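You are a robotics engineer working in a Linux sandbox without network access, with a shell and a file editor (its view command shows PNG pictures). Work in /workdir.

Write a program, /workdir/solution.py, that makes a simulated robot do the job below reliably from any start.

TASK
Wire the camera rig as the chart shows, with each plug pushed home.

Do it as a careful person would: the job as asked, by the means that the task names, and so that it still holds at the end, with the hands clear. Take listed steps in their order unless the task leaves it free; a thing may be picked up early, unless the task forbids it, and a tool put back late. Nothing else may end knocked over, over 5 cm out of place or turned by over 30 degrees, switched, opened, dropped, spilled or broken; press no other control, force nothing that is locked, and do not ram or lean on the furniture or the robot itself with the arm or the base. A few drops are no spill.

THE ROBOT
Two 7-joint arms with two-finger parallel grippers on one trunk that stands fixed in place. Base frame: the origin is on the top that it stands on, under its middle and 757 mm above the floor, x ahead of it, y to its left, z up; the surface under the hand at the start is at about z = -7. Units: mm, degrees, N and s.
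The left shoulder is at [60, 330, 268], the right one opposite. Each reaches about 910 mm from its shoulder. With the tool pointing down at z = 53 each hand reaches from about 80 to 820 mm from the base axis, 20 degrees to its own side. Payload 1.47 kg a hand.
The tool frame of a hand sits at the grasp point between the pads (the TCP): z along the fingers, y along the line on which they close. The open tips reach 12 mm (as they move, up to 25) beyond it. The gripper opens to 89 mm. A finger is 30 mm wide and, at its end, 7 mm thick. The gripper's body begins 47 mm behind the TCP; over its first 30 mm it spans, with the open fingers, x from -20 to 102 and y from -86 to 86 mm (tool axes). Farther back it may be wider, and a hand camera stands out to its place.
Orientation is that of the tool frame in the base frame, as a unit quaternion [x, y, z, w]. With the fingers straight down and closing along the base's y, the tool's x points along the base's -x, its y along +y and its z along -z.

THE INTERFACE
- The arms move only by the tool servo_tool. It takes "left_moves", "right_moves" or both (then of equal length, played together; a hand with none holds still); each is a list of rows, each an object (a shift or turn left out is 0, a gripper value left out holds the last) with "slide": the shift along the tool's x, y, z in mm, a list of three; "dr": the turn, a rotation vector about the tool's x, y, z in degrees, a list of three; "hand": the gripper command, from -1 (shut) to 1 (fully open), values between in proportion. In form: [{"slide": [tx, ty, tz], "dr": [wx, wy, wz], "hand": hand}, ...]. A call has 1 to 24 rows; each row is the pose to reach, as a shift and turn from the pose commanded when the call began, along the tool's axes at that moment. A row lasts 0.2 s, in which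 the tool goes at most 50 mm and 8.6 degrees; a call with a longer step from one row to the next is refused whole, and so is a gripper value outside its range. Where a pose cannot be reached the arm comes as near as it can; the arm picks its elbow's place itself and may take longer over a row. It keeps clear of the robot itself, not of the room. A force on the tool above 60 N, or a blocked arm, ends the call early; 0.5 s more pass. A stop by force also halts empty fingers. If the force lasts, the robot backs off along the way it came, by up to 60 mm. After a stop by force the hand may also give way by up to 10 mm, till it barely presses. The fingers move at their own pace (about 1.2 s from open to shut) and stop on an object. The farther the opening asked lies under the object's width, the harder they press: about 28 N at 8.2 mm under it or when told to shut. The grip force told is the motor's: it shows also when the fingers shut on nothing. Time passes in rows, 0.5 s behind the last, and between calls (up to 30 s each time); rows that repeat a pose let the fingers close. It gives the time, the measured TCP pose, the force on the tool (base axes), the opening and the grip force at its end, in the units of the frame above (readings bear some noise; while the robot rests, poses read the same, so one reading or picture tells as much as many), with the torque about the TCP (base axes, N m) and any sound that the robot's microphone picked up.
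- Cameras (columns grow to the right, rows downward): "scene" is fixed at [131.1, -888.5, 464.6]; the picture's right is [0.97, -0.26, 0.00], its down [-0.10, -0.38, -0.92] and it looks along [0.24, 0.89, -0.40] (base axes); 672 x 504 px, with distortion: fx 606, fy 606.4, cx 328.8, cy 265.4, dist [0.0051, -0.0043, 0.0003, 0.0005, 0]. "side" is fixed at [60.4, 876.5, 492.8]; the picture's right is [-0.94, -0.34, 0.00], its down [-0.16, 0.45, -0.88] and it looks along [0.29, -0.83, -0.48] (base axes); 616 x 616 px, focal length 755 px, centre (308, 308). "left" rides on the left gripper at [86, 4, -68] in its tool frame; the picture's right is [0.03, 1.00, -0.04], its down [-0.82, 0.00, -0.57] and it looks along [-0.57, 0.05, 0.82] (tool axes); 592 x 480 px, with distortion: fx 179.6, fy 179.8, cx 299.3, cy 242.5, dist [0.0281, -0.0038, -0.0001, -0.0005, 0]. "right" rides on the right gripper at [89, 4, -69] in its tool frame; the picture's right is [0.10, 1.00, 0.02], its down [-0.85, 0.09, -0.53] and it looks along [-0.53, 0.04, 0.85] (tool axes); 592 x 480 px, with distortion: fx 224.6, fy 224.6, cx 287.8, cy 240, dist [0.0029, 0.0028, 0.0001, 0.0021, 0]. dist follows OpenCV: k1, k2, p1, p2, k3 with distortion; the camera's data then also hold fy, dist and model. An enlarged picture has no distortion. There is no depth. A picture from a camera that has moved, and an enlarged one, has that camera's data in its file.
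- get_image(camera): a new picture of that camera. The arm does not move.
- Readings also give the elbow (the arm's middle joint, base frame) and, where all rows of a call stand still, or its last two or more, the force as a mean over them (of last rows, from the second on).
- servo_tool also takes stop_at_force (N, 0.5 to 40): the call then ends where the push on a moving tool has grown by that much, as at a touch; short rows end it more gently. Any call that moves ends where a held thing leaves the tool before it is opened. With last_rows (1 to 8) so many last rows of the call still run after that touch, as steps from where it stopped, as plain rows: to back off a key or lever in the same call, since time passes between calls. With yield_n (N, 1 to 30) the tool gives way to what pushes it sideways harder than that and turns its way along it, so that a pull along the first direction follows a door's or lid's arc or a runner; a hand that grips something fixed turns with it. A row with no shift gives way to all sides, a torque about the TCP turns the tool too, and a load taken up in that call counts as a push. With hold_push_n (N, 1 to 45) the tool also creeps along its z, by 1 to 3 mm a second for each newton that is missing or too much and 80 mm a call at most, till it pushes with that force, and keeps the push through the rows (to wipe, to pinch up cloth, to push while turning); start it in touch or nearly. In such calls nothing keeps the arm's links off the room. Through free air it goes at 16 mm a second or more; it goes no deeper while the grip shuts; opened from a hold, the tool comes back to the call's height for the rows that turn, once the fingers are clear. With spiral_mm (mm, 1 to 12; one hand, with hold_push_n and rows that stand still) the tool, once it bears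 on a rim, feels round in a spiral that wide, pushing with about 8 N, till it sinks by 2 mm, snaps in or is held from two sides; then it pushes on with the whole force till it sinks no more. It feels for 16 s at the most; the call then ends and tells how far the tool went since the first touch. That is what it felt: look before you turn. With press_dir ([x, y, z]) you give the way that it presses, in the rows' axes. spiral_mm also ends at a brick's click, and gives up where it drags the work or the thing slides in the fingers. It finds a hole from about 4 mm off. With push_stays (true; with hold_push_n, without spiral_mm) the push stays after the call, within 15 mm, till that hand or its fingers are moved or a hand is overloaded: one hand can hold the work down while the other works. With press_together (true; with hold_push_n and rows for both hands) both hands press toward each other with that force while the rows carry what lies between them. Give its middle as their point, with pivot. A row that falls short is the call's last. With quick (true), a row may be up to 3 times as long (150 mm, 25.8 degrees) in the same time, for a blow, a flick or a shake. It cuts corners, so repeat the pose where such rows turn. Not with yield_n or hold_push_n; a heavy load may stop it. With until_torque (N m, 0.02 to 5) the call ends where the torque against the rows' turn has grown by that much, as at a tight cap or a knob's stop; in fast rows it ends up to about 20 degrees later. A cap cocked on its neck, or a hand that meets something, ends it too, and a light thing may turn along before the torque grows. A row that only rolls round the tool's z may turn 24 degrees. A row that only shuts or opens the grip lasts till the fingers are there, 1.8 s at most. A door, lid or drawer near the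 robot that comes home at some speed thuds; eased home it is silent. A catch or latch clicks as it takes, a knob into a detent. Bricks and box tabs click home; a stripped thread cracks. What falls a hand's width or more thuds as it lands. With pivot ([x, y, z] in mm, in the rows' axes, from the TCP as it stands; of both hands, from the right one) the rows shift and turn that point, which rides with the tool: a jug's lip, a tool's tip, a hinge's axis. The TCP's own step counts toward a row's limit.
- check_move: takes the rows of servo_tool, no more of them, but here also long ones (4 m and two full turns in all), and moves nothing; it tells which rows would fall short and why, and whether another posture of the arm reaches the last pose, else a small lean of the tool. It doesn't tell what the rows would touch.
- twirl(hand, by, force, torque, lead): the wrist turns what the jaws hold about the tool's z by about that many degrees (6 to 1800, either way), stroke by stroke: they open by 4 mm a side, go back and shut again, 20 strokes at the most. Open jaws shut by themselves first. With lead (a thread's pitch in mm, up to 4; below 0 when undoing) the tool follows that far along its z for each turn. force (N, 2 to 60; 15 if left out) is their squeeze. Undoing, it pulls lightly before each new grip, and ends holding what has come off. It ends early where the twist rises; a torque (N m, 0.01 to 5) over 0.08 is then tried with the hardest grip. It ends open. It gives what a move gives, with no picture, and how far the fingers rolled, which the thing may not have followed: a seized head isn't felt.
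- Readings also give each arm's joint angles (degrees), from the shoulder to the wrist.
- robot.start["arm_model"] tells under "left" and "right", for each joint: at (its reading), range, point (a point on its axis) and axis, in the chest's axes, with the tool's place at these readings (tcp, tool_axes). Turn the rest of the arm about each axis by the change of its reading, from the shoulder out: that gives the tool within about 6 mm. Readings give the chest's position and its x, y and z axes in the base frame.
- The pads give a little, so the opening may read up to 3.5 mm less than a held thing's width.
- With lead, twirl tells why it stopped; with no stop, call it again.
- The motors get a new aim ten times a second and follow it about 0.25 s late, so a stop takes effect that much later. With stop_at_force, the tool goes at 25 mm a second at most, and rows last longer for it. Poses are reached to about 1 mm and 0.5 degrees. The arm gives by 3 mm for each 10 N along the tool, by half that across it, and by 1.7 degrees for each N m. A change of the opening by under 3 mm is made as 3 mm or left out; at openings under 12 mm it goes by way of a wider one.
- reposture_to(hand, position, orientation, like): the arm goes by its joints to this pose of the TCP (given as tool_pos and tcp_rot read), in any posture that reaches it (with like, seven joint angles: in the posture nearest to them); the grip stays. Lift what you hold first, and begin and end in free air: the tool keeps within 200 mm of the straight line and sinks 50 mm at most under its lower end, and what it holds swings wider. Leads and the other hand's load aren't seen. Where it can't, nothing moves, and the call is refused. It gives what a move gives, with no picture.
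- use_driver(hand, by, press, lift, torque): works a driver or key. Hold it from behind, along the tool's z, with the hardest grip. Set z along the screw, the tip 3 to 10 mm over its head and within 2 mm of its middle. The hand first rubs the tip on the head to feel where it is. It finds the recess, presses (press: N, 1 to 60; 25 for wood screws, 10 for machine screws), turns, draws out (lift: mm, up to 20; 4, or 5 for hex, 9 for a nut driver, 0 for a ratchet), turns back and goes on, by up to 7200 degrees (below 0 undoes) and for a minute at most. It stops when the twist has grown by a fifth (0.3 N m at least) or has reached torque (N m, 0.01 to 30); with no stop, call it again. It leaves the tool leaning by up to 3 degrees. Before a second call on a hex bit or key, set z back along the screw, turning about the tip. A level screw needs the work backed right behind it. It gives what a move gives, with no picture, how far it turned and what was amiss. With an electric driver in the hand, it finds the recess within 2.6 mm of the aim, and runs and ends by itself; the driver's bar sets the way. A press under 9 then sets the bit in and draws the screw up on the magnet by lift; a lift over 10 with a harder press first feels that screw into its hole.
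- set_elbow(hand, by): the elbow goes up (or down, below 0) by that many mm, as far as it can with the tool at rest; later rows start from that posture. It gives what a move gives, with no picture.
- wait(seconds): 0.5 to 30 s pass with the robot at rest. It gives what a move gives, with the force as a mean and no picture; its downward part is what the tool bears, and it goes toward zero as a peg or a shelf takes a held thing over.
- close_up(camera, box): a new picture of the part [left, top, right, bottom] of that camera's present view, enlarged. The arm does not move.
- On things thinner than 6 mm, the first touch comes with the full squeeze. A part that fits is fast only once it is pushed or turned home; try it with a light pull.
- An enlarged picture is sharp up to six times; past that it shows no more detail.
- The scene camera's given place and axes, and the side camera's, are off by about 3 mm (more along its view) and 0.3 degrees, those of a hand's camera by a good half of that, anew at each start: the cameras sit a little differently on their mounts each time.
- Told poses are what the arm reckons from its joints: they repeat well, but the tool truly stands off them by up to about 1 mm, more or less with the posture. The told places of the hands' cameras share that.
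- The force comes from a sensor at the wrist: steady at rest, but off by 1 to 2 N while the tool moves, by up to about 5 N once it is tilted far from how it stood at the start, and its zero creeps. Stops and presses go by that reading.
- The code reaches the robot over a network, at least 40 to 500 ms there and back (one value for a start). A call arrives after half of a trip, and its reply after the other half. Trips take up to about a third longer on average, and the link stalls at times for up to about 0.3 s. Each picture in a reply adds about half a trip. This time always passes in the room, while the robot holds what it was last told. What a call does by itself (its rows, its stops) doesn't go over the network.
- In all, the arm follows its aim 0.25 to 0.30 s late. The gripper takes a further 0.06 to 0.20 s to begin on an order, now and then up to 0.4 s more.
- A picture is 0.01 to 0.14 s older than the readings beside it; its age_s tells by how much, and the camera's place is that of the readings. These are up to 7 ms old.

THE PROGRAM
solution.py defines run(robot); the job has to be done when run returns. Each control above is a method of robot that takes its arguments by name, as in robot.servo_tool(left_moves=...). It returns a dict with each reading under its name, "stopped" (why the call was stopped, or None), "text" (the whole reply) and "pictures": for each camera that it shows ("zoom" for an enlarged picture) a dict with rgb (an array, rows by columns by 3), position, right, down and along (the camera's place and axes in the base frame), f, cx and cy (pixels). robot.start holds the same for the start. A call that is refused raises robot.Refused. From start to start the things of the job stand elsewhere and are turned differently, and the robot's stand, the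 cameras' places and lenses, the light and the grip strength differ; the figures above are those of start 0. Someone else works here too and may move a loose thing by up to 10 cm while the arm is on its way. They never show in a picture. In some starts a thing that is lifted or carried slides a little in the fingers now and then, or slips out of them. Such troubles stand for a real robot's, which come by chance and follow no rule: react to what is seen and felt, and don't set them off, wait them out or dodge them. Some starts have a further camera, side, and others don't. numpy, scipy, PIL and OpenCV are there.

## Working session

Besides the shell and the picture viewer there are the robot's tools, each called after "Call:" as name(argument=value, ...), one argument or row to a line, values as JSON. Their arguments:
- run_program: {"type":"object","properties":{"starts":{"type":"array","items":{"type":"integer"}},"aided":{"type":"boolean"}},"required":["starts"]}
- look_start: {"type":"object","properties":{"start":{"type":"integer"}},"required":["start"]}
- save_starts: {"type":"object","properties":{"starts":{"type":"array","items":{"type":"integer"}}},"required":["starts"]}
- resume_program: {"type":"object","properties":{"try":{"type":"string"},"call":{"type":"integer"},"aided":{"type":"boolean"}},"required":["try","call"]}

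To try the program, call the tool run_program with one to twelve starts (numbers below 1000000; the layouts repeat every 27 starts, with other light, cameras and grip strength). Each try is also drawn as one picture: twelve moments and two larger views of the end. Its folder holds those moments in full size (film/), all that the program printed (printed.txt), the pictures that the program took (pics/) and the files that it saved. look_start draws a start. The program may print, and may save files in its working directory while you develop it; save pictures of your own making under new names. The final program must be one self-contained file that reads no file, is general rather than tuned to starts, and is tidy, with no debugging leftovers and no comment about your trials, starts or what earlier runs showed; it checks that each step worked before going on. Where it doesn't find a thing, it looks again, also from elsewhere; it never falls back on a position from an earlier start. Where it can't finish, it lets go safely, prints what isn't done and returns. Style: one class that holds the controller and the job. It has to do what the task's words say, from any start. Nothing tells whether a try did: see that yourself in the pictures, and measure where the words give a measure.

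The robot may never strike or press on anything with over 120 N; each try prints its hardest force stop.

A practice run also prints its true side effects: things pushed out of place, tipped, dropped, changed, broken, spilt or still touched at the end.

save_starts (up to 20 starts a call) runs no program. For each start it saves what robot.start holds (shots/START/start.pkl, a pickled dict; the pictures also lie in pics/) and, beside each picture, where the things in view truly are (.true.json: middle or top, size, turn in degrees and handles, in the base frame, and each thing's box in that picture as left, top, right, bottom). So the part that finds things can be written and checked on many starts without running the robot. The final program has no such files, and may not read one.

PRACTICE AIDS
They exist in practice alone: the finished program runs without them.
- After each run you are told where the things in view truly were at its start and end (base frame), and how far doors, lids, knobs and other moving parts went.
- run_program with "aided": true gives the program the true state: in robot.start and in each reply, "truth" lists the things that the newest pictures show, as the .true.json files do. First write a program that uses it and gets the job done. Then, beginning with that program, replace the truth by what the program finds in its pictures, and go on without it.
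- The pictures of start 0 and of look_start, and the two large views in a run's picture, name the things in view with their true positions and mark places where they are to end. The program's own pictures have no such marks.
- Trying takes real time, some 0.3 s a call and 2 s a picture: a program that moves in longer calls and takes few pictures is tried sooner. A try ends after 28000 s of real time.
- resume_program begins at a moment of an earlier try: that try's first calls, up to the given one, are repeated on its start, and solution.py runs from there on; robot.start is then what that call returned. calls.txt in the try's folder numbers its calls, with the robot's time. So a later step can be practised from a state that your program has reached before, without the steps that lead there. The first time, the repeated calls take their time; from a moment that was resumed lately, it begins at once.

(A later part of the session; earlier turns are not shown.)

View /workdir/tmp/a.png

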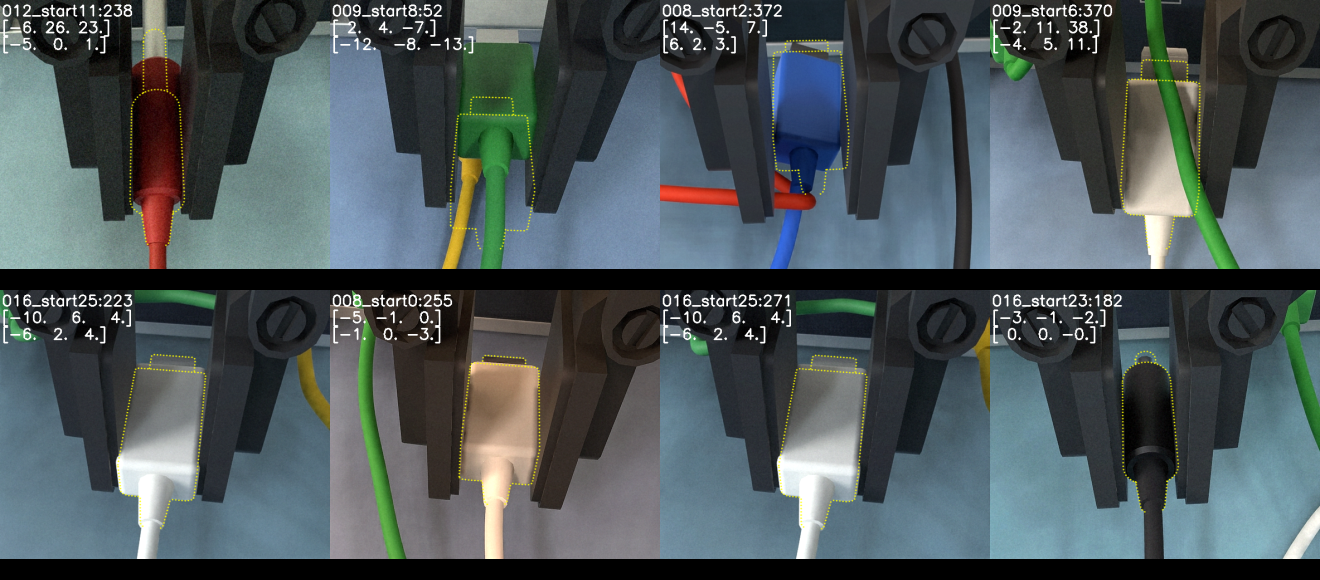

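```bash
cd /workdir && ls && wc -l src/*.py && cat src/c_job.py
```

```text
build.sh
pics
runs
shots
solution.py
src
start0
tmp
  548 src/a_vision.py
  213 src/b_plan.py
  768 src/c_job.py
   99 src/z_debug.py
 1628 total


# ------------------------------------------------------------------------------------ the job

class RigWirer:
    """Drives the robot and does the job."""

    def __init__(self, robot):
        self.robot = robot
        self.reading = robot.start
        self.first_views = {hand: make_view(robot.start["pictures"][hand], *self.tool(hand)) for hand in HANDS}
        self.mounts = {hand: np.zeros(6) for hand in HANDS}
        self.origin, self.yaw, self.scale = np.zeros(3), 0.0, 1.0
        self.colours = ()
        self.sockets = []
        self.phantoms = []
        self.misses = []
        self.goes = 0
        self.snapped = False
        self.pops = 0

    # Readings and motion.

    def tool(self, hand):
        return (np.array(self.reading[f"{hand}_tool_pos"], float),
                Rotation.from_quat(self.reading[f"{hand}_tcp_rot"]).as_matrix())

    def joints(self, hand):
        return list(self.reading[f"{hand}_joint angles"])

    def pose(self, hand):
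        tcp, tool = self.tool(hand)
        wrist = heading(tcp[:2] - SHOULDER[hand]) + SIDE[hand] * (self.joints(hand)[6] + 180)
        return wound(make_pose(tcp, *angles(tool @ FINGERS_DOWN)), wrist)

    def force(self, hand):
        """The force on the tool, in the rig's axes."""
        return np.array(self.reading[f"{hand}_ft_force"]) @ turn(self.yaw)

    def opening(self, hand):
        return self.reading[f"{hand}_gripper_width"]

    def is_holding(self, hand):
        return self.opening(hand) > 1.0 and self.reading[f"{hand}_gripper_force"] > 8.0

    def has(self, hand, *widths):
        """Whether the fingers have stopped on something of one of these widths."""
        return any(abs(self.opening(hand) - width * self.scale) < 1.8 for width in widths)

    def ask(self, control, **arguments):
        """Calls one of the robot's controls and listens for plugs that go home or come out."""
        reply = getattr(self.robot, control)(**arguments)
        sounds = " ".join(line for line in reply["text"].splitlines() if line.startswith("heard"))
        self.snapped = sounds.rfind("snap") > sounds.rfind("pop") or self.snapped
        self.pops += sounds.count("pop")
        return reply

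    def servo(self, hand, rows, **options):
        self.reading = self.ask("servo_tool", **{f"{hand}_moves": rows}, **options)

    def rows(self, hand, poses):
        tcp, tool = self.tool(hand)
        return [{"slide": ((pose[:3] - tcp) @ tool).tolist(),
                 "dr": Rotation.from_matrix(tool.T @ turn(*pose[3:]) @ FINGERS_DOWN).as_rotvec(degrees=True).tolist()}
                for pose in poses]

    def move(self, hand, *goals, pace=38.0, **options):
        """Goes through the goals and tells whether the hand got to the last one."""
        path = [self.pose(hand)]
        for goal in goals:
            path += waypoints(hand, path[-1], goal, pace)
        for first in range(1, len(path), 22):
            self.servo(hand, self.rows(hand, path[first:first + 22]), **options)
            off = self.pose(hand) - path[first:first + 22][-1]
            if self.reading["stopped"] or np.linalg.norm(off[:3]) > 4 or np.linalg.norm(off[3:]) > 1.0:
                return not self.reading["stopped"] and np.abs(self.pose(hand) - path[-1]).max() < 3
        return True

    def can_reach(self, hand, *poses):
        return "fall short" not in self.ask("check_move", **{f"{hand}_moves": self.rows(hand, poses)})["text"]

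    def set_fingers(self, hand, opening):
        self.servo(hand, [{"hand": float(np.clip(2 * opening / FULL_OPENING - 1, -1, 1))}])

    def lift_clear(self, hand):
        """Lifts the open fingers out of the leads; a cord that is caught on them is slackened or twisted off."""
        for attempt, limit in enumerate(DRAG_FORCE * np.array([1, 1, 1, 2, 3, 5])):
            out = self.pose(hand) - np.r_[20 * self.tool(hand)[1][:, 2], 0, 0, 0]
            self.move(hand, out, at_height(out, max(out[2], self.origin[2] + FREE_HEIGHT)), pace=12.0,
                      stop_at_force=limit)
            if not self.reading["stopped"]:
                return
            depth, _, height = self.in_rig(self.pose(hand)[:3])
            slack = self.toward_rig(self.pose(hand), np.clip(-depth - 60, 0, 30))
            if height > 125:
                slack += [0, 0, -20, SIDE[hand] * 50 * (-1) ** attempt, 0, 0]
            self.move(hand, slack, pace=10.0, stop_at_force=SNAG_FORCE)

    def reposture(self, hand, upper_joints):
        """Gives a raised arm the posture that comes nearest to these angles of its three upper joints."""
        with suppress(self.robot.Refused):
            self.reading = self.ask("reposture_to", hand=hand, position=list(self.reading[f"{hand}_tool_pos"]),
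                                    orientation=list(self.reading[f"{hand}_tcp_rot"]),
                                    like=[*upper_joints, *self.joints(hand)[3:]])

    def ease_elbow(self, hand):
        """Swings an upper arm aside that stands upright and twisted, where the hand would move in jerks."""
        over = self.reading[f"{hand}_elbow"][2] - ELBOW_HEIGHT
        if over > 20 and abs(self.joints(hand)[2]) > 40:
            with suppress(self.robot.Refused):
                self.reading = self.ask("set_elbow", hand=hand, by=-over)

    def unwind(self, hand):
        """Takes a hand high up and off the rig, and gives its arm the plain posture there."""
        raised = at_height(self.pose(hand), max(self.pose(hand)[2], self.origin[2] + 2 * HOVER_HEIGHT))
        self.move(hand, raised, self.off_rig(raised, 110))
        if self.pose(hand)[2] > self.origin[2] + FREE_HEIGHT:
            self.reposture(hand, (0, 0, 0))

    def travel(self, hand, goal):
        """Takes an empty hand over everything on the table to a pose, and tells whether it got there."""
        high = self.origin[2] + HOVER_HEIGHT
        for attempt in range(3):
            over = [at_height(pose, high) for pose in (self.pose(hand), goal) if pose[2] < high - 5]
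            arrived = self.move(hand, *over, goal)
            if self.reading["stopped"]:
                self.lift_clear(hand)
            elif attempt == 0 and np.any(np.abs(self.joints(hand)[:3]) > WOUND_UP):
                self.unwind(hand)
            elif arrived:
                return True
        return False

    def park(self, hand):
        aside = make_pose([280, SIDE[hand] * 590, 280], SIDE[hand] * 60)
        if np.linalg.norm(self.pose(hand)[:3] - aside[:3]) > 20:
            self.travel(hand, aside)
        return distance(self.pose(hand), aside) < 100

    def bring(self, hand, goal):
        """Takes a hand to a pose, once the other arm is out of its way."""
        other = OTHER[hand]
        if not self.park(other):
            return False
        if stretch(other, goal) < ARM_ROOM + 60 and self.joints(other)[0] < ELBOW_OUT[0] - 20:
            self.reposture(other, ELBOW_OUT)
        return self.travel(hand, goal)

    # Looking.

    def picture(self, hand, points=None):
        """A view from a hand's camera, enlarged on the points if any are given."""
        tcp, tool = self.tool(hand)
        if points is None:
            picture = self.ask("get_image", camera=hand)["pictures"][hand]
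        else:
            first = self.first_views[hand]
            pixels = project(first, first.tcp + (points - tcp) @ tool @ first.tool.T)
            size = np.array(first.rgb.shape[1::-1]) - 1
            low = np.clip(pixels.min(0), 0, size - 30)
            box = np.r_[low, np.clip(pixels.max(0), low + 30, size)].round().astype(int).tolist()
            picture = self.ask("close_up", camera=hand, box=box)["pictures"]["zoom"]
        return remount(make_view(picture, tcp, tool), self.mounts[hand])

    def from_rig(self, points):
        return self.origin + np.asarray(points, float) @ turn(self.yaw).T

    def in_rig(self, points):
        return (points - self.origin) @ turn(self.yaw)

    def rig_pose(self, depth, across, height, pitch=0.0):
        return make_pose(self.from_rig([depth, across, height]), self.yaw, pitch)

    def is_mat(self, points):
        """Which points lie on the free mat between the rig and the robot's feet."""
        x, beside_foot = points[..., 0], np.abs(np.abs(points[..., 1]) - SHOULDER["left"][1]) > 90
        return (self.in_rig(points)[..., 0] < -4) & ((x > 150) | beside_foot & (x > 40))

    def find_rig(self):
        """Finds the rig roughly, from high above."""
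        for ahead, aside, height in ((440, 180, 350), (390, 150, 400), (480, 230, 380)):
            for hand in sorted(HANDS, key=lambda hand: SIDE[hand] * self.pose(hand)[1]):
                self.move(hand, make_pose([ahead, SIDE[hand] * aside, height], 0, 10))
            score, origin, yaw = rough_rig([self.picture(hand) for hand in HANDS])
            if score > 0.7:
                self.origin, self.yaw = origin, yaw
                return True
        return False

    def calibrate(self, hand):
        """Finds how the hand's camera sits, from its open fingers against the mat."""
        for depth, across in ((-160, 240), (-130, 330), (-200, 170)):
            self.move(hand, self.rig_pose(depth, SIDE[hand] * across, 200, -20))
            tcp, tool = self.tool(hand)
            view = self.picture(hand, tcp + lattice([-17, 17], [-56, 56], [-20, 16]) @ tool.T)
            error = mount_error(view, self.opening(hand))
            if error is not None:
                self.mounts[hand] = error
                return

    def read_chart(self):
        """Reads which lead goes in which row, through the open fingers."""
        strip = np.array([[[80 + 0.35 * z, y, z] for y in span(16, 2)] for z in np.arange(380, 125, -1.5)])
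        for depth, height in ((-90, 290), (-140, 250)):
            for hand in HANDS:
                self.bring(hand, self.rig_pose(depth, 0, height, 25))
                points = self.from_rig(strip)
                self.colours = chart_colours(self.picture(hand, points.reshape(-1, 3)), points)
                if self.colours:
                    return True
        return False

    def face_views(self, hand, stands, across, back):
        """Views of a stretch of the rig's face from two places in front of it."""
        views = []
        for stand in stands:
            self.move(hand, self.rig_pose(-70 - back, SIDE[hand] * stand, 95 + back, 20))
            views.append(self.picture(hand, self.from_rig(lattice([0], SIDE[hand] * np.array(across), [5, 60]))))
        return views

    def measure_side(self, hand):
        """Measures the controller's sockets and those of the devices on this hand's side."""
        self.park(OTHER[hand])
        for back in (0, 15, 30):
            ports = fit_ports(self.face_views(hand, (-45, 65), (-130, 130), back), self.origin, self.yaw)
            if ports:
                break
        else:
            return
        self.origin, self.yaw, self.scale = ports.places.mean(0) - SOCKET_HEIGHT * UP, ports.yaw, ports.scale
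        devices = {row: None for row, place in enumerate(DEVICE_PLACES) if SIDE[hand] * place > 0}
        for back in (0, 15, 30):
            missing = [row for row, place in devices.items() if place is None]
            views = self.face_views(hand, (240 - back, 350), (170, 420), back) if missing else []
            for row in missing:
                guess = self.from_rig([0, DEVICE_PLACES[row], SOCKET_HEIGHT])
                devices[row] = fit_device_socket(views, guess, turn(self.yaw) * self.scale, SOCKET_KINDS[row])
        for row, place in devices.items():
            if place is not None:
                self.sockets += [Record(name=names[row], colour=self.colours[row], place=where, filled=False)
                                 for names, where in ((DEVICE_NAMES, place), (PORT_NAMES, ports.places[row]))]

    def overview(self, hand, aside=150.0, depth=-120.0):
        """A plan of the mat on this hand's side, without the plugs that are home."""
        middle = self.in_rig(np.array([self.from_rig([depth, 0, 0])[0], 0, 0]))[1]
        self.bring(hand, self.rig_pose(depth, middle + SIDE[hand] * aside, 380, -9))
        edges = middle + SIDE[hand] * np.array([[-170, 230], [190, 600]])
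        views = [self.picture(hand, self.from_rig(lattice([depth - 220, depth + 110], across, [0])))
                 for across in edges]
        plan = make_plan(views, self.origin + BODY_HEIGHT / 2 * UP, self.yaw, (depth - 280, 0),
                         (edges.min(), edges.max()), 0.8, self.is_mat)
        for socket in self.sockets:
            if socket.filled:
                erase(plan.shares[socket.colour], plan, flat(on_plan(plan, self.home_pose(socket))), -30, 20, 14)
        return plan

    def loose_plugs(self, plan, colour):
        """What looks like a lead's loose plugs in a plan, each with the run of its cord."""
        shunned = [plug.pose for plug in self.phantoms if plug.colour == colour]
        plugs = [plug for plug in find_plugs(plan, colour, self.scale)
                 if plug.score > 1.2 or all(distance(plug.pose, pose) > 12 for pose in shunned)]
        for plug in plugs:
            plug.cord = trace_cord(plug)
            plug.score -= 0.2 * ramp(len(plug.cord), 12, 4)
        return sorted(plugs, key=lambda plug: -plug.score)[:len(self.open_sockets(colour))]

    def hidden_plugs(self, plan, colour):
        """Stand-ins for a lead's loose plugs, at those ends of its cord that lead to no filled socket."""
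        seated = [on_plan(plan, self.home_pose(socket)) for socket in self.filled_sockets(colour)]
        ends = sorted(cord_ends(plan, colour), key=lambda end: -sum(distance(end.pose, pose) for pose in seated))
        return ends[:2 - len(seated)]

    def search(self, colour):
        """Looks from one place after another till a lead's loose plugs are found, or else an end of its cord."""
        sockets, plugs, plans = self.open_sockets(colour), [], []
        near = "left" if self.in_rig(sockets[0].place)[1] > 0 else "right"
        for aside, depth in ((150, -120), (40, -220), (380, -100)):
            for hand in (near, OTHER[near]):
                plans.append(self.overview(hand, aside, depth))
                for plug in self.loose_plugs(plans[-1], colour):
                    if all(distance(old.pose, plug.pose) > 11 or old.score < plug.score for old in plugs):
                        plugs = [old for old in plugs if distance(old.pose, plug.pose) > 11] + [plug]
                plugs = sorted(plugs, key=lambda plug: -plug.score)[:len(sockets)]
                if len(plugs) == len(sockets) and plugs[-1].score > 0.95:
                    return plugs
            if len(plugs) == len(sockets) and plugs[-1].score > 0.8:
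                return plugs
        ends = [end for plan in plans if not plugs for end in self.hidden_plugs(plan, colour)]
< truncated lines 303-496 >
...lf.bring(way.hand, at_height(way.grip, self.origin[2] + HOVER_HEIGHT)):
                continue
            if way.part == "cord":
                plan = self.close_plan(self.view_of(way.hand, shifted(way.grip, up=-TIP_REACH)), way.grip)
                found = find_cord(plan, plug.colour, flat(way.grip))
                if found is None:
                    continue
                exact, grip, width, wary = plug, self.cord_grip(found), CORD + 4, True
                cord = [flat(shifted(grip, ahead)) for ahead in span(20, 5)]
            else:
                exact = self.close_look(way.hand, plug)
                if exact is None:
                    break
                plan, cord, wary = exact.plan, exact.cord, is_overlaid(exact)
                if wary and not misses:
                    self.note_miss(plug, way.part, exact.pose)
                    return None
                grip = self.body_grip(exact.pose) if way.part == "body" else self.corner_grip(exact.pose)
                roll = np.radians(exact.pose[5] - grip[5])
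                width = (kind.width * abs(np.cos(roll)) + BODY_HEIGHT * abs(np.sin(roll))) * self.scale
            way.grip = wound(grip, way.grip[3])
            options = [option for option in landings(plan, exact, cord, way.grip, width, wary or misses % 2)
                       if self.clears_rig(*option)]
            options = options[misses // 2:] or options
            if not options or not self.can_reach(way.hand, shifted(options[0][0], up=60), options[0][0], way.grip):
                continue
            if not self.grip(way, options, kind):
                self.note_miss(plug, way.part, way.grip)
                return None
            if way.part != "cord":
                tcp, tool = self.tool(way.hand)
                way.middle = (exact.pose[:3] - tcp) @ tool @ FINGERS_DOWN * [1, 0, 1]
                start = FINGER_WIDTH / 2 - way.slide
                end = max(GRIP_BACK + BODY_LENGTH / 2 + kind.pin, start)
                crossed = covered(clutter(plan, exact, cord), plan, flat(way.grip), start, end, (-16, 16)) > 40
                way.back_out = kind.pin + 18 if crossed and way.part == "body" else 0
                if not self.has(way.hand, kind.width):
                    way.direct, way.roll = False, -50 * np.sign(exact.pose[5])
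            return way
        self.phantoms.append(plug)
        self.note_miss(plug, "body", plug.pose)
        return None

    def land(self, hand, landing, opening):
        """Lowers the open fingers to a pose or till they touch something, and tells how much higher they stay."""
        self.set_fingers(hand, opening)
        high, aside = self.pose(hand)[2] - landing[2], -22 * np.tan(np.radians(landing[5]))
        self.move(hand, *(shifted(landing, 0, aside, up) for up in (high, min(high, 60), 22)))
        self.ease_elbow(hand)
        self.move(hand, landing, pace=2.5, stop_at_force=TOUCH_FORCE)
        return max(0.0, self.pose(hand)[2] - landing[2])

    def grip(self, way, options, kind):
        """Puts the open fingers down where they can, slides them along the lead to the grip and shuts them."""
        hand = way.hand
        second = [option for option in options if distance(option[0], options[0][0]) > 18]
        for landing, opening in options[:1] + second[:1]:
            raised = self.land(hand, landing, opening)
            if raised > (3.0 if way.part == "cord" else 5.0):
                self.move(hand, shifted(landing, up=45))
                continue
            way.slide = (way.grip - landing)[:3] @ turn(landing[3])[:, 0]
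            if abs(way.slide) > 1:
                self.move(hand, shifted(landing, way.slide, up=raised), pace=5.0, stop_at_force=SNAG_FORCE)
            self.set_fingers(hand, 0)
            if self.has(hand, CORD) if way.part == "cord" else self.has(hand, kind.width, BODY_HEIGHT):
                return True
            break
        self.let_go(hand, max(opening, self.opening(hand) + 6))
        return False

    def let_go(self, hand, opening):
        self.set_fingers(hand, opening)
        self.lift_clear(hand)

    def toward_rig(self, pose, way):
        return pose + np.r_[way * turn(self.yaw)[:, 0], 0, 0, 0]

    def off_rig(self, pose, room):
        """The pose drawn back from the rig so far that there is that much room ahead of it."""
        return self.toward_rig(pose, min(0, -self.in_rig(pose[:3])[0] - room))

    def draw_out(self, way, plug):
        """Slides a plug that was just gripped out from under cords and away from the rig."""
        start = self.pose(way.hand)
        lying = shifted(plug.pose, -way.back_out)
        goal = shifted(start + self.off_rig(lying, 70) - plug.pose, up=4)
        while strain(way.hand, goal) > 1 and distance(start, goal) > 2:
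            goal = start + 0.7 * (goal - start)
        if distance(start, goal) > 2:
            self.move(way.hand, goal, pace=10.0, stop_at_force=DRAG_FORCE)

    def carry(self, hand, goal):
        """Takes what the hand holds over the other leads to a pose; gives up if the lead is caught."""
        high, rest = max(self.origin[2] + CARRY_HEIGHT, goal[2]), self.force(hand)
        for _ in range(3):
            if self.move(hand, at_height(self.pose(hand), high), at_height(goal, high), goal, pace=20.0,
                         stop_at_force=SNAG_FORCE):
                return self.is_holding(hand)
            if not self.is_holding(hand) or np.linalg.norm(self.force(hand) - rest) > SNAG_FORCE:
                break
        return False

    def lay_down(self, hand, *places):
        """Puts what the hand holds on the mat, at the first of the places that the lead reaches, and lets go."""
        if self.is_holding(hand):
            any(self.carry(hand, shifted(place, up=12)) or not self.is_holding(hand) for place in places)
        if self.is_holding(hand):
            pose = self.off_rig(self.pose(hand), 75)
            self.ease_elbow(hand)
            self.move(hand, pose, shifted(self.on_mat(pose, WIDE_OPENING), up=1.5), pace=4.0, stop_at_force=SNAG_FORCE)
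        self.let_go(hand, WIDE_OPENING)

    def push(self, hand, socket, line):
        """Pushes along a pose's line step by step, giving way to side forces, till the plug snaps home."""
        rest, axes = self.force(hand), turn(self.yaw)
        for _ in range(30):
            force, pose = self.force(hand) - rest, self.pose(hand)
            room = ((socket.place - hand_outline(pose, 0)[:35]) @ axes)[:, 0].min()
            astray = np.linalg.norm(((pose - line)[:3] @ axes)[1:]) > 7
            if self.snapped or -force[0] > PUSH_FORCE or room < 2.5 or astray or not self.is_holding(hand):
                break
            step = np.clip(force * [0, 0.12, 0.3], -2, 2) + [3.0 if -force[0] < 30 else 2.0, 0, 0]
            self.move(hand, make_pose(pose[:3] + axes @ step, *line[3:]))
        for _ in range(3):
            force = self.force(hand) - rest
            if np.linalg.norm(force) > 6:
                step = force * [0.22, 0.12, 0.25] + [0, 0, 0.08 * force[0]]
                self.move(hand, make_pose(self.pose(hand)[:3] + axes @ step, *line[3:]))
        return self.snapped

    def insert(self, way, socket):
        """Brings the held plug to the socket, feels it in and pushes till it snaps."""
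        hand, kind, seat = way.hand, PLUGS[socket.colour], self.seat_pose(socket, way.grip)
        stages = [shifted(seat, -kind.pin - back) for back in (55, 45, 35, 25, 15)]
        stage = next((pose for pose in stages if stretch(hand, pose) > REACH[0]), stages[-1])
        if not self.carry(hand, stage):
            return False
        for _ in range(3):
            held = self.look_in_hand(way, kind)
            if held is None:
                return False
            pitch = max(-held.pitch, -6) if not -7 < held.pitch < 3 else 0.0
            mouth = make_pose(socket.place + SAG * UP - turn(seat[3], pitch) @ held.tip, seat[3], pitch)
            self.move(hand, shifted(mouth, -6), pace=10.0, stop_at_force=SNAG_FORCE)
            self.ease_elbow(hand)
            if not self.move(hand, shifted(mouth, -4), shifted(mouth, 5), pace=1.0, stop_at_force=TOUCH_FORCE):
                inward = turn(self.yaw)[:, 0] @ self.tool(hand)[1]
                self.servo(hand, [{}] * 3, hold_push_n=DRAG_FORCE, spiral_mm=4, press_dir=inward.tolist())
            if self.push(hand, socket, mouth):
                return True
            self.move(hand, shifted(self.pose(hand), -kind.pin - 5), stage, pace=5.0)
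        return False

    def plug_in(self, plug, socket):
        """One go at bringing a loose plug home, or else to a place from which that can be done."""
        self.snapped = False
        way = self.fetch(plug, socket)
        if way is None:
            return
        if way.drag:
            self.move(way.hand, shifted(self.free_place(way, plug, socket).pose, up=9), pace=10.0,
                      stop_at_force=DRAG_FORCE)
            self.let_go(way.hand, 20)
        else:
            self.draw_out(way, plug)
            start = self.pose(way.hand)
            if way.direct and self.insert(way, socket):
                socket.filled = True
                self.misses = [miss for miss in self.misses if miss.colour != plug.colour]
                self.let_go(way.hand, PLUGS[plug.colour].width + 10)
                return
            self.lay_down(way.hand, self.free_place(way, plug, socket).pose, start)
        if way.direct or distance(self.pose(way.hand), way.grip) < 20:
            self.note_miss(plug, way.part, self.pose(way.hand))

    def press_home(self, socket, gap):
        """Feels whether a plug sticks in its socket and pushes it; True if it was found loose or gone."""
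        (hand, seat), width = self.hand_for(socket), PLUGS[socket.colour].width
        grip, self.snapped = shifted(seat, -max(gap, 0)), False
        if not self.bring(hand, at_height(grip, self.origin[2] + HOVER_HEIGHT)):
            return False
        self.set_fingers(hand, width + 10)
        self.move(hand, shifted(grip, up=30))
        self.ease_elbow(hand)
        self.move(hand, grip, pace=3.0, stop_at_force=DRAG_FORCE)
        if self.pose(hand)[2] < grip[2] + 4:
            self.set_fingers(hand, 0)
            socket.filled &= self.opening(hand) > width - 4
            socket.filled |= self.has(hand, width) and self.push(hand, socket, grip)
        self.let_go(hand, width + 10)
        return self.snapped or not socket.filled

    def check_plugs(self):
        """Looks at each plug that went home, and feels for those that may have come loose."""
        gaps = [(self.gap(socket), socket) for socket in sorted(self.sockets, key=lambda socket: socket.place[1])
                if socket.filled]
        for gap, socket in sorted(gaps, key=lambda pair: -np.inf if pair[0] is None else -pair[0]):
            if gap is None or gap > 4 or self.pops > 0:
                self.pops -= self.press_home(socket, gap or 0.0)
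        self.pops = 0

    # The job.

    def next_move(self, plugs, sockets):
        """The plug to take next and its socket, so that the lead is spread out and not crossed."""
        if len(plugs) < 2:
            return plugs[0], min(sockets, key=lambda socket: distance(socket.place, plugs[0].pose))
        right, left = plugs[::-1] if is_left_end(*plugs) else plugs

        def cost(plug, socket, other, side):
            apart = side * (self.in_rig(socket.place) - self.in_rig(other.pose[:3]))[1]
            effort = min((way.cost for way in self.ways_to_take(plug, socket)), default=30)
            doubt = (50 if is_overlaid(plug) else 150) * ramp(plug.score, 1.05, 0.8)
            drag = 0.2 * max(0, distance(socket.place, other.pose) - 250)
            return 12 * effort + doubt + drag - min(apart, 2 * apart, 130)

        moves = sorted([(right, sockets[0], left, -1), (left, sockets[1], right, 1)], key=lambda move: cost(*move))
        return moves[self.goes in (3, 4)][:2]

    def wire(self, colour):
        """Brings both plugs of a lead home, in a few goes each."""
        self.phantoms, self.goes = [], 0
        while self.goes < 7 and self.open_sockets(colour):
            plugs = self.search(colour)
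            if not plugs:
                return
            plug, socket = self.next_move(plugs, self.open_sockets(colour))
            gap = self.gap(socket) if self.goes % 2 and distance(plug.pose, socket.place) < 45 else None
            if gap is None:
                self.plug_in(plug, socket)
            else:
                self.press_home(socket, gap)
            self.goes = 0 if socket.filled and not self.pops else self.goes + 1
            if self.pops:
                self.check_plugs()

    def choose_order(self):
        plans = [self.overview(hand) for hand in HANDS[::-1]]
        loops, plugs = {}, {}
        for device, port in zip(self.sockets[::2], self.sockets[1::2]):
            loops[device.colour] = hanging_loop((device.place, port.place), turn(self.yaw)[:, 0])
            plugs[device.colour] = max((self.loose_plugs(plan, device.colour) for plan in plans), key=len)
        return lead_order(loops, plugs)

    def survey(self):
        """Finds the rig, reads the chart and measures the sockets."""
        if self.find_rig():
            for hand in HANDS:
                self.calibrate(hand)
            for hand in HANDS if self.read_chart() else ():
                self.measure_side(hand)

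    def clear_hands(self):
        """Puts down whatever the hands hold and takes them aside."""
        for hand in HANDS:
            if self.is_holding(hand) and not self.snapped:
                self.lay_down(hand)
            elif self.pose(hand)[2] < self.origin[2] + CARRY_HEIGHT:
                self.let_go(hand, self.opening(hand) + 10)
            self.park(hand)

    def guarded(self, step, *arguments):
        """Does a step of the job; if the robot refuses it or a picture makes no sense, it clears the hands."""
        try:
            return step(*arguments)
        except (self.robot.Refused, ArithmeticError, LookupError, ValueError, cv2.error) as error:
            print(f"A step was broken off: {error}")
            return None if step == self.clear_hands else self.guarded(self.clear_hands)

    def run(self):
        self.guarded(self.survey)
        order = (self.guarded(self.choose_order) or self.colours) if self.sockets else ()
        for _ in range(4):
            for colour in order:
                self.guarded(self.wire, colour)
            self.guarded(self.check_plugs)
            if all(socket.filled for socket in self.sockets):
                break
        self.guarded(self.clear_hands)
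        done = [socket.name for socket in self.sockets if socket.filled]
        missing = [name for name in DEVICE_NAMES + PORT_NAMES if name not in done]
        print(f"Not done: no plug is home in {', '.join(missing)}." if missing else "All twelve plugs are home.")


def run(robot):
    RigWirer(robot).run()
```

```bash
cd /workdir && sed -n 300,500p src/c_job.py
```

```text
        views = [self.view_of(hand, plug.pose)]
        self.move(hand, min((shifted(self.pose(hand), left=side) for side in (-80, 80)),
                            key=lambda pose: strain(hand, pose) + self.in_rig(pose[:3])[0] / 200))
        views.append(self.view_of(hand, plug.pose))
        plan = self.close_plan(views[0], plug.pose)
        near = [other for other in find_plugs(plan, plug.colour, self.scale) if distance(other.pose, plug.pose) < 25]
        for guess in sorted(near, key=lambda other: distance(other.pose, plug.pose))[:1] + [plug]:
            fit = fit_loose_plug(views, PLUGS[plug.colour], self.scale, guess.pose)
            if fit.seen > 0.3:
                if abs(fit.pose[4]) < 4 and fit.pose[2] < plan.corner[2] + 2.5:
                    fit.pose[:5] = on_plan(plan, fit.pose)[:5]
                if abs(fit.pose[5]) < 6 or PLUGS[plug.colour].round:
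                    fit.pose[5] = 0.0
                exact = Record(colour=plug.colour, pose=fit.pose, plan=plan)
                exact.cord = trace_cord(exact)
                return exact
        return None

    def look_in_hand(self, way, kind):
        """The held plug's tip in the hand's axes, and its pitch; None if it doesn't sit well."""
        pose = self.pose(way.hand)
        axes = turn(*pose[3:])
        guess = make_pose(pose[:3] + axes @ way.middle, *pose[3:])
        view = self.picture(way.hand, guess[:3] + lattice([-40, 60], [-15, 15], [0]) @ axes.T)
        trials = lattice(span(14, 1), [0], span(4, 2), [0], span(33, 3), [0])
        trials[:, 2] += GRIP_BACK * np.sin(np.radians(trials[:, 4]))
        fit = fit_plug([view], kind, self.scale, guess, trials, np.array([4, 0.5, 1.0, 1, 8, 2]), held=True)
        middle, pitch = (fit.pose[:3] - pose[:3]) @ axes, fit.change[4]
        tip = middle + turn(*fit.change[3:])[:, 0] * (BODY_LENGTH / 2 + kind.pin) * self.scale
        well = fit.seen > 0.35 and -20 < pitch < 10 and 3 < middle[0] < 20 and self.has(way.hand, kind.width)
        return Record(tip=tip, pitch=pitch) if well else None

    def gap(self, socket):
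        """How far a plug stands out of its socket, as seen from above; None if it doesn't show."""
        home, kind = self.home_pose(socket), PLUGS[socket.colour]
        hand, seat = self.hand_for(socket)
        self.bring(hand, at_height(seat, self.origin[2] + HOVER_HEIGHT))
        view = self.picture(hand, home[:3] + lattice([-60, 20], [-30, 30], [0]) @ turn(self.yaw).T)
        fit = fit_plug([view], kind, self.scale, home, lattice(np.arange(-kind.pin, 4), span(2, 1), *[[0]] * 4),
                       np.array([10, 2, 0.3, 2, 1, 2]))
        return -fit.change[0] if fit.seen > 0.2 else None

    # Choosing how to take a plug.

    def open_sockets(self, colour):
        """A lead's sockets that have no plug yet, from right to left."""
        return sorted((socket for socket in self.sockets if socket.colour == colour and not socket.filled),
                      key=lambda socket: self.in_rig(socket.place)[1])

    def filled_sockets(self, colour):
        return [socket for socket in self.sockets if socket.colour == colour and socket.filled]

    def missed(self, colour, place, by_cord=False):
        """How often a lead's plug, or its cord, could not be taken near a place."""
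        return sum(miss.colour == colour and (miss.part == "cord") == by_cord
                   and distance(miss.place, place) < (15 if by_cord else 45) for miss in self.misses)

    def note_miss(self, plug, part, place):
        self.misses.append(Record(colour=plug.colour, part=part, place=place))

    def slack(self, colour, place, behind):
        """The length that a lead has to spare with a point that far behind its loose plug at the place."""
        return CORD_LENGTH - behind - sum(distance(place, socket.place) for socket in self.filled_sockets(colour))

    def home_pose(self, socket):
        return shifted(make_pose(socket.place, self.yaw), -BODY_LENGTH / 2 * self.scale)

    def seat_pose(self, socket, like):
        """The hand's pose with a well held plug home in the socket, wound like the given pose."""
        return wound(shifted(self.home_pose(socket), -GRIP_BACK, up=GRIP_HEIGHT - BODY_HEIGHT / 2), like[3])

    def hand_for(self, socket):
        """The hand on a socket's side of the rig, and its pose for the plug in that socket."""
        return "left" if socket.place[1] > 0 else "right", self.seat_pose(socket, self.home_pose(socket))

    def on_mat(self, pose, opening):
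        """The pose at the height at which the hand all but touches the mat."""
        return shifted(pose, up=self.origin[2] + GRIP_HEIGHT - TIP_REACH - hand_outline(pose, opening)[:, 2].min())

    def body_grip(self, lying):
        """The hand's pose for the body of a plug, tilted as that is."""
        tilt = lying[3], np.clip(lying[4], -25, 15), np.clip(wrap(4 * lying[5]) / 4, -22, 22)
        ahead, _, up = turn(*tilt).T
        pose = make_pose(lying[:3] - GRIP_BACK * ahead + (GRIP_HEIGHT - BODY_HEIGHT / 2 - 2) * up, *tilt)
        pose[:3] += up / up[2] * max(0.0, self.on_mat(pose, USB.width)[2] - pose[2])
        return pose

    def corner_grip(self, lying):
        """The pose of a hand that leans ahead, to get at a plug near the robot with its fingers' corners."""
        return self.on_mat(make_pose(lying[:3], lying[3], LEAN), 0)

    def cord_grip(self, cord):
        return make_pose([*cord[:2], self.origin[2] + TIP_REACH], cord[2])

    def clears_rig(self, pose, opening):
        """Whether the hand can come straight down to a pose, past the rig and the seated plugs."""
        depth, across, height = self.in_rig(hand_outline(pose, opening)).T
        hit = (depth > -5) & (height < 88) | (depth > 15) & (np.abs(across) > 250) & (height < 118)
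        for socket in self.sockets:
            if socket.filled:
                reach = np.where(depth > -BODY_LENGTH - 4, PLUGS[socket.colour].width / 2 + 2, 5)
                hit |= (depth > -45) & (np.abs(across - self.in_rig(socket.place)[1]) < reach) & (height < 42)
        return not hit.any()

    def ways_to_take(self, plug, socket):
        """Ways to take a plug, best first: by its body, by a corner, or by its cord to get it into the clear."""
        strangers, under = clutter(plug.plan, plug, plug.cord), buried(plug)
        hemmed_in = len(under) or covered(strangers, plug.plan, flat(plug.pose), -30, 20, (-20, 20)) > 30
        misses = self.missed(plug.colour, plug.pose)
        trouble = 13 * is_overlaid(plug) + misses * (12 if hemmed_in else 6)
        grips = [(trouble, self.body_grip(plug.pose), "body", 0),
                 (trouble + 4, self.corner_grip(plug.pose), "corner", 0)]
        for k in range(4, min(len(plug.cord), 36), 2):
            point, behind = plug.cord[k], BODY_LENGTH / 2 + BOOT_LENGTH + k * CORD_STEP
            cost = 4.5 + 0.8 * self.goes + behind / 60 + covered(strangers, plug.plan, point, -18, 18, (-17, 17)) / 40
            cost += 5 * ramp(self.slack(plug.colour, point, behind), 70, 10)
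            cost += 4 * self.missed(plug.colour, point, by_cord=True)
            cost += (2.0 if behind < max(under) + 20 else -2.5 * (misses > 0)) if len(under) else 0
            grips.append((cost, self.cord_grip(point), "cord", behind))
        ways = []
        for cost, grip, part, behind in grips if plug.score else grips[2:]:
            passed = under[under < behind]
            back_out = passed.max() + BODY_LENGTH + PLUGS[plug.colour].pin if len(passed) else 0
            for hand, pose in holds(grip) if self.clears_rig(grip, PLUGS[plug.colour].width + 4) else []:
                onward = strain(hand, self.seat_pose(socket, pose))
                direct = part == "body" and onward <= 1
                effort = strain(hand, pose) + abs(pose[3]) / 900 + stretch(hand, pose) / 1000
                ways.append(Record(hand=hand, grip=pose, part=part, direct=direct, roll=0.0, back_out=back_out,
                                   behind=behind, drag=behind > 70 or not plug.score,
                                   cost=cost + effort + (onward if direct else 2.5)))
        enough = min((way.cost for way in ways if not way.drag), default=np.inf)
        for way in (way for way in ways if way.drag):
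            way.cost += max(0, self.free_place(way, plug, socket).cost - 80) / 100 if way.cost < enough else 3
        return sorted(ways, key=lambda way: way.cost)

    def places_for(self, way, plug, socket):
        """Places (x, y, heading) to which a plug might be carried or dragged, and what each one costs."""
        leads = clutter(plug.plan, plug, plug.cord)
        if way.drag:
            lengths, bends = lattice(np.arange(30, 220, 15), span(60, 10)).T
            bearings = np.radians(heading(way.grip - plug.pose) + bends)
            along = np.c_[np.cos(bearings), np.sin(bearings)]
            places = flat(plug.pose) + np.c_[along * lengths[:, None], bends]
            paths = np.linspace(way.grip[:2], places[:, :2] + along * distance(way.grip, plug.pose), 120)
            crossed = read(leads, cells(plug.plan, paths)).sum(0) * np.linalg.norm(paths[1] - paths[0], axis=1)
            extra = lengths - max(way.back_out, 60 if plug.score else 130)
            costs = np.maximum(-3 * extra, 0.4 * extra) + 1.5 * np.abs(bends) + 8 * crossed
            costs += 500 * ~self.is_mat(np.c_[paths[-1], 0 * bends])
        else:
            spots = self.from_rig(lattice(np.arange(-255, -70, 20), np.arange(-460, 461, 20), [0]))
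            places = np.concatenate([np.c_[spots[:, :2], np.full(len(spots), self.yaw + off)] for off in (0, -30, 30)])
            costs = 0.4 * np.abs(np.linalg.norm(places[:, :2] - plug.pose[:2], axis=1) - 80)
            costs += np.abs(places[:, 2] - self.yaw) + 0.5 * np.linalg.norm(places[:, :2] - socket.place[:2], axis=1)
        costs += covered(leads, plug.plan, places, -40, 30, (-30, 30), 2.0)
        return places, costs + 3 * np.maximum(0, self.in_rig(places)[:, 0] + 75) + 500 * ~self.is_mat(places)

    def free_place(self, way, plug, socket):
        """A pose in which the hand leaves the plug in the clear, for a grip that reaches the socket, and its cost."""
        places, costs = self.places_for(way, plug, socket)
        offset = (way.grip - plug.pose)[:3] @ turn(plug.pose[3])
        pitches = (0, LEAN) if way.drag else (LEAN if way.part == "corner" else 0,)
        best = Record(cost=NO_PLACE, pose=way.grip)
        for k, pitch in product(np.argsort(costs)[:600], pitches):
            if costs[k] >= best.cost:
                break
            lying = make_pose([*places[k, :2], plug.pose[2]], places[k, 2])
            pose = make_pose(shifted(lying, *offset)[:3], way.grip[3] + wrap(lying[3] - plug.pose[3]), pitch, way.roll)
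            if self.slack(plug.colour, pose, way.behind) < 0 or strain(way.hand, pose) > 0.8:
                continue
            onward = any(strain(hand, grip) < 0.5 and strain(hand, self.seat_pose(socket, grip)) <= 1
                         for hand, grip in holds(self.body_grip(lying)))
            cost = costs[k] + abs(pitch) + (0 if onward else 150 if way.drag else 600)
            if cost < best.cost and self.clears_rig(self.on_mat(pose, WIDE_OPENING), WIDE_OPENING):
                best = Record(cost=cost, pose=self.on_mat(pose, WIDE_OPENING))
        return best

    # Handling a plug.

    def fetch(self, plug, socket):
        """Grips a plug or its cord in the best way that works, and gives that way; None if it missed."""
        kind, misses = PLUGS[plug.colour], self.missed(plug.colour, plug.pose)
        for way in self.ways_to_take(plug, socket):
            if not self.bring(way.hand, at_height(way.grip, self.origin[2] + HOVER_HEIGHT)):
                continue
            if way.part == "cord":
                plan = self.close_plan(self.view_of(way.hand, shifted(way.grip, up=-TIP_REACH)), way.grip)
                found = find_cord(plan, plug.colour, flat(way.grip))
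                if found is None:
                    continue
                exact, grip, width, wary = plug, self.cord_grip(found), CORD + 4, True
                cord = [flat(shifted(grip, ahead)) for ahead in span(20, 5)]
            else:
                exact = self.close_look(way.hand, plug)
                if exact is None:
                    break
                plan, cord, wary = exact.plan, exact.cord, is_overlaid(exact)
                if wary and not misses:
                    self.note_miss(plug, way.part, exact.pose)
                    return None
                grip = self.body_grip(exact.pose) if way.part == "body" else self.corner_grip(exact.pose)
                roll = np.radians(exact.pose[5] - grip[5])
```

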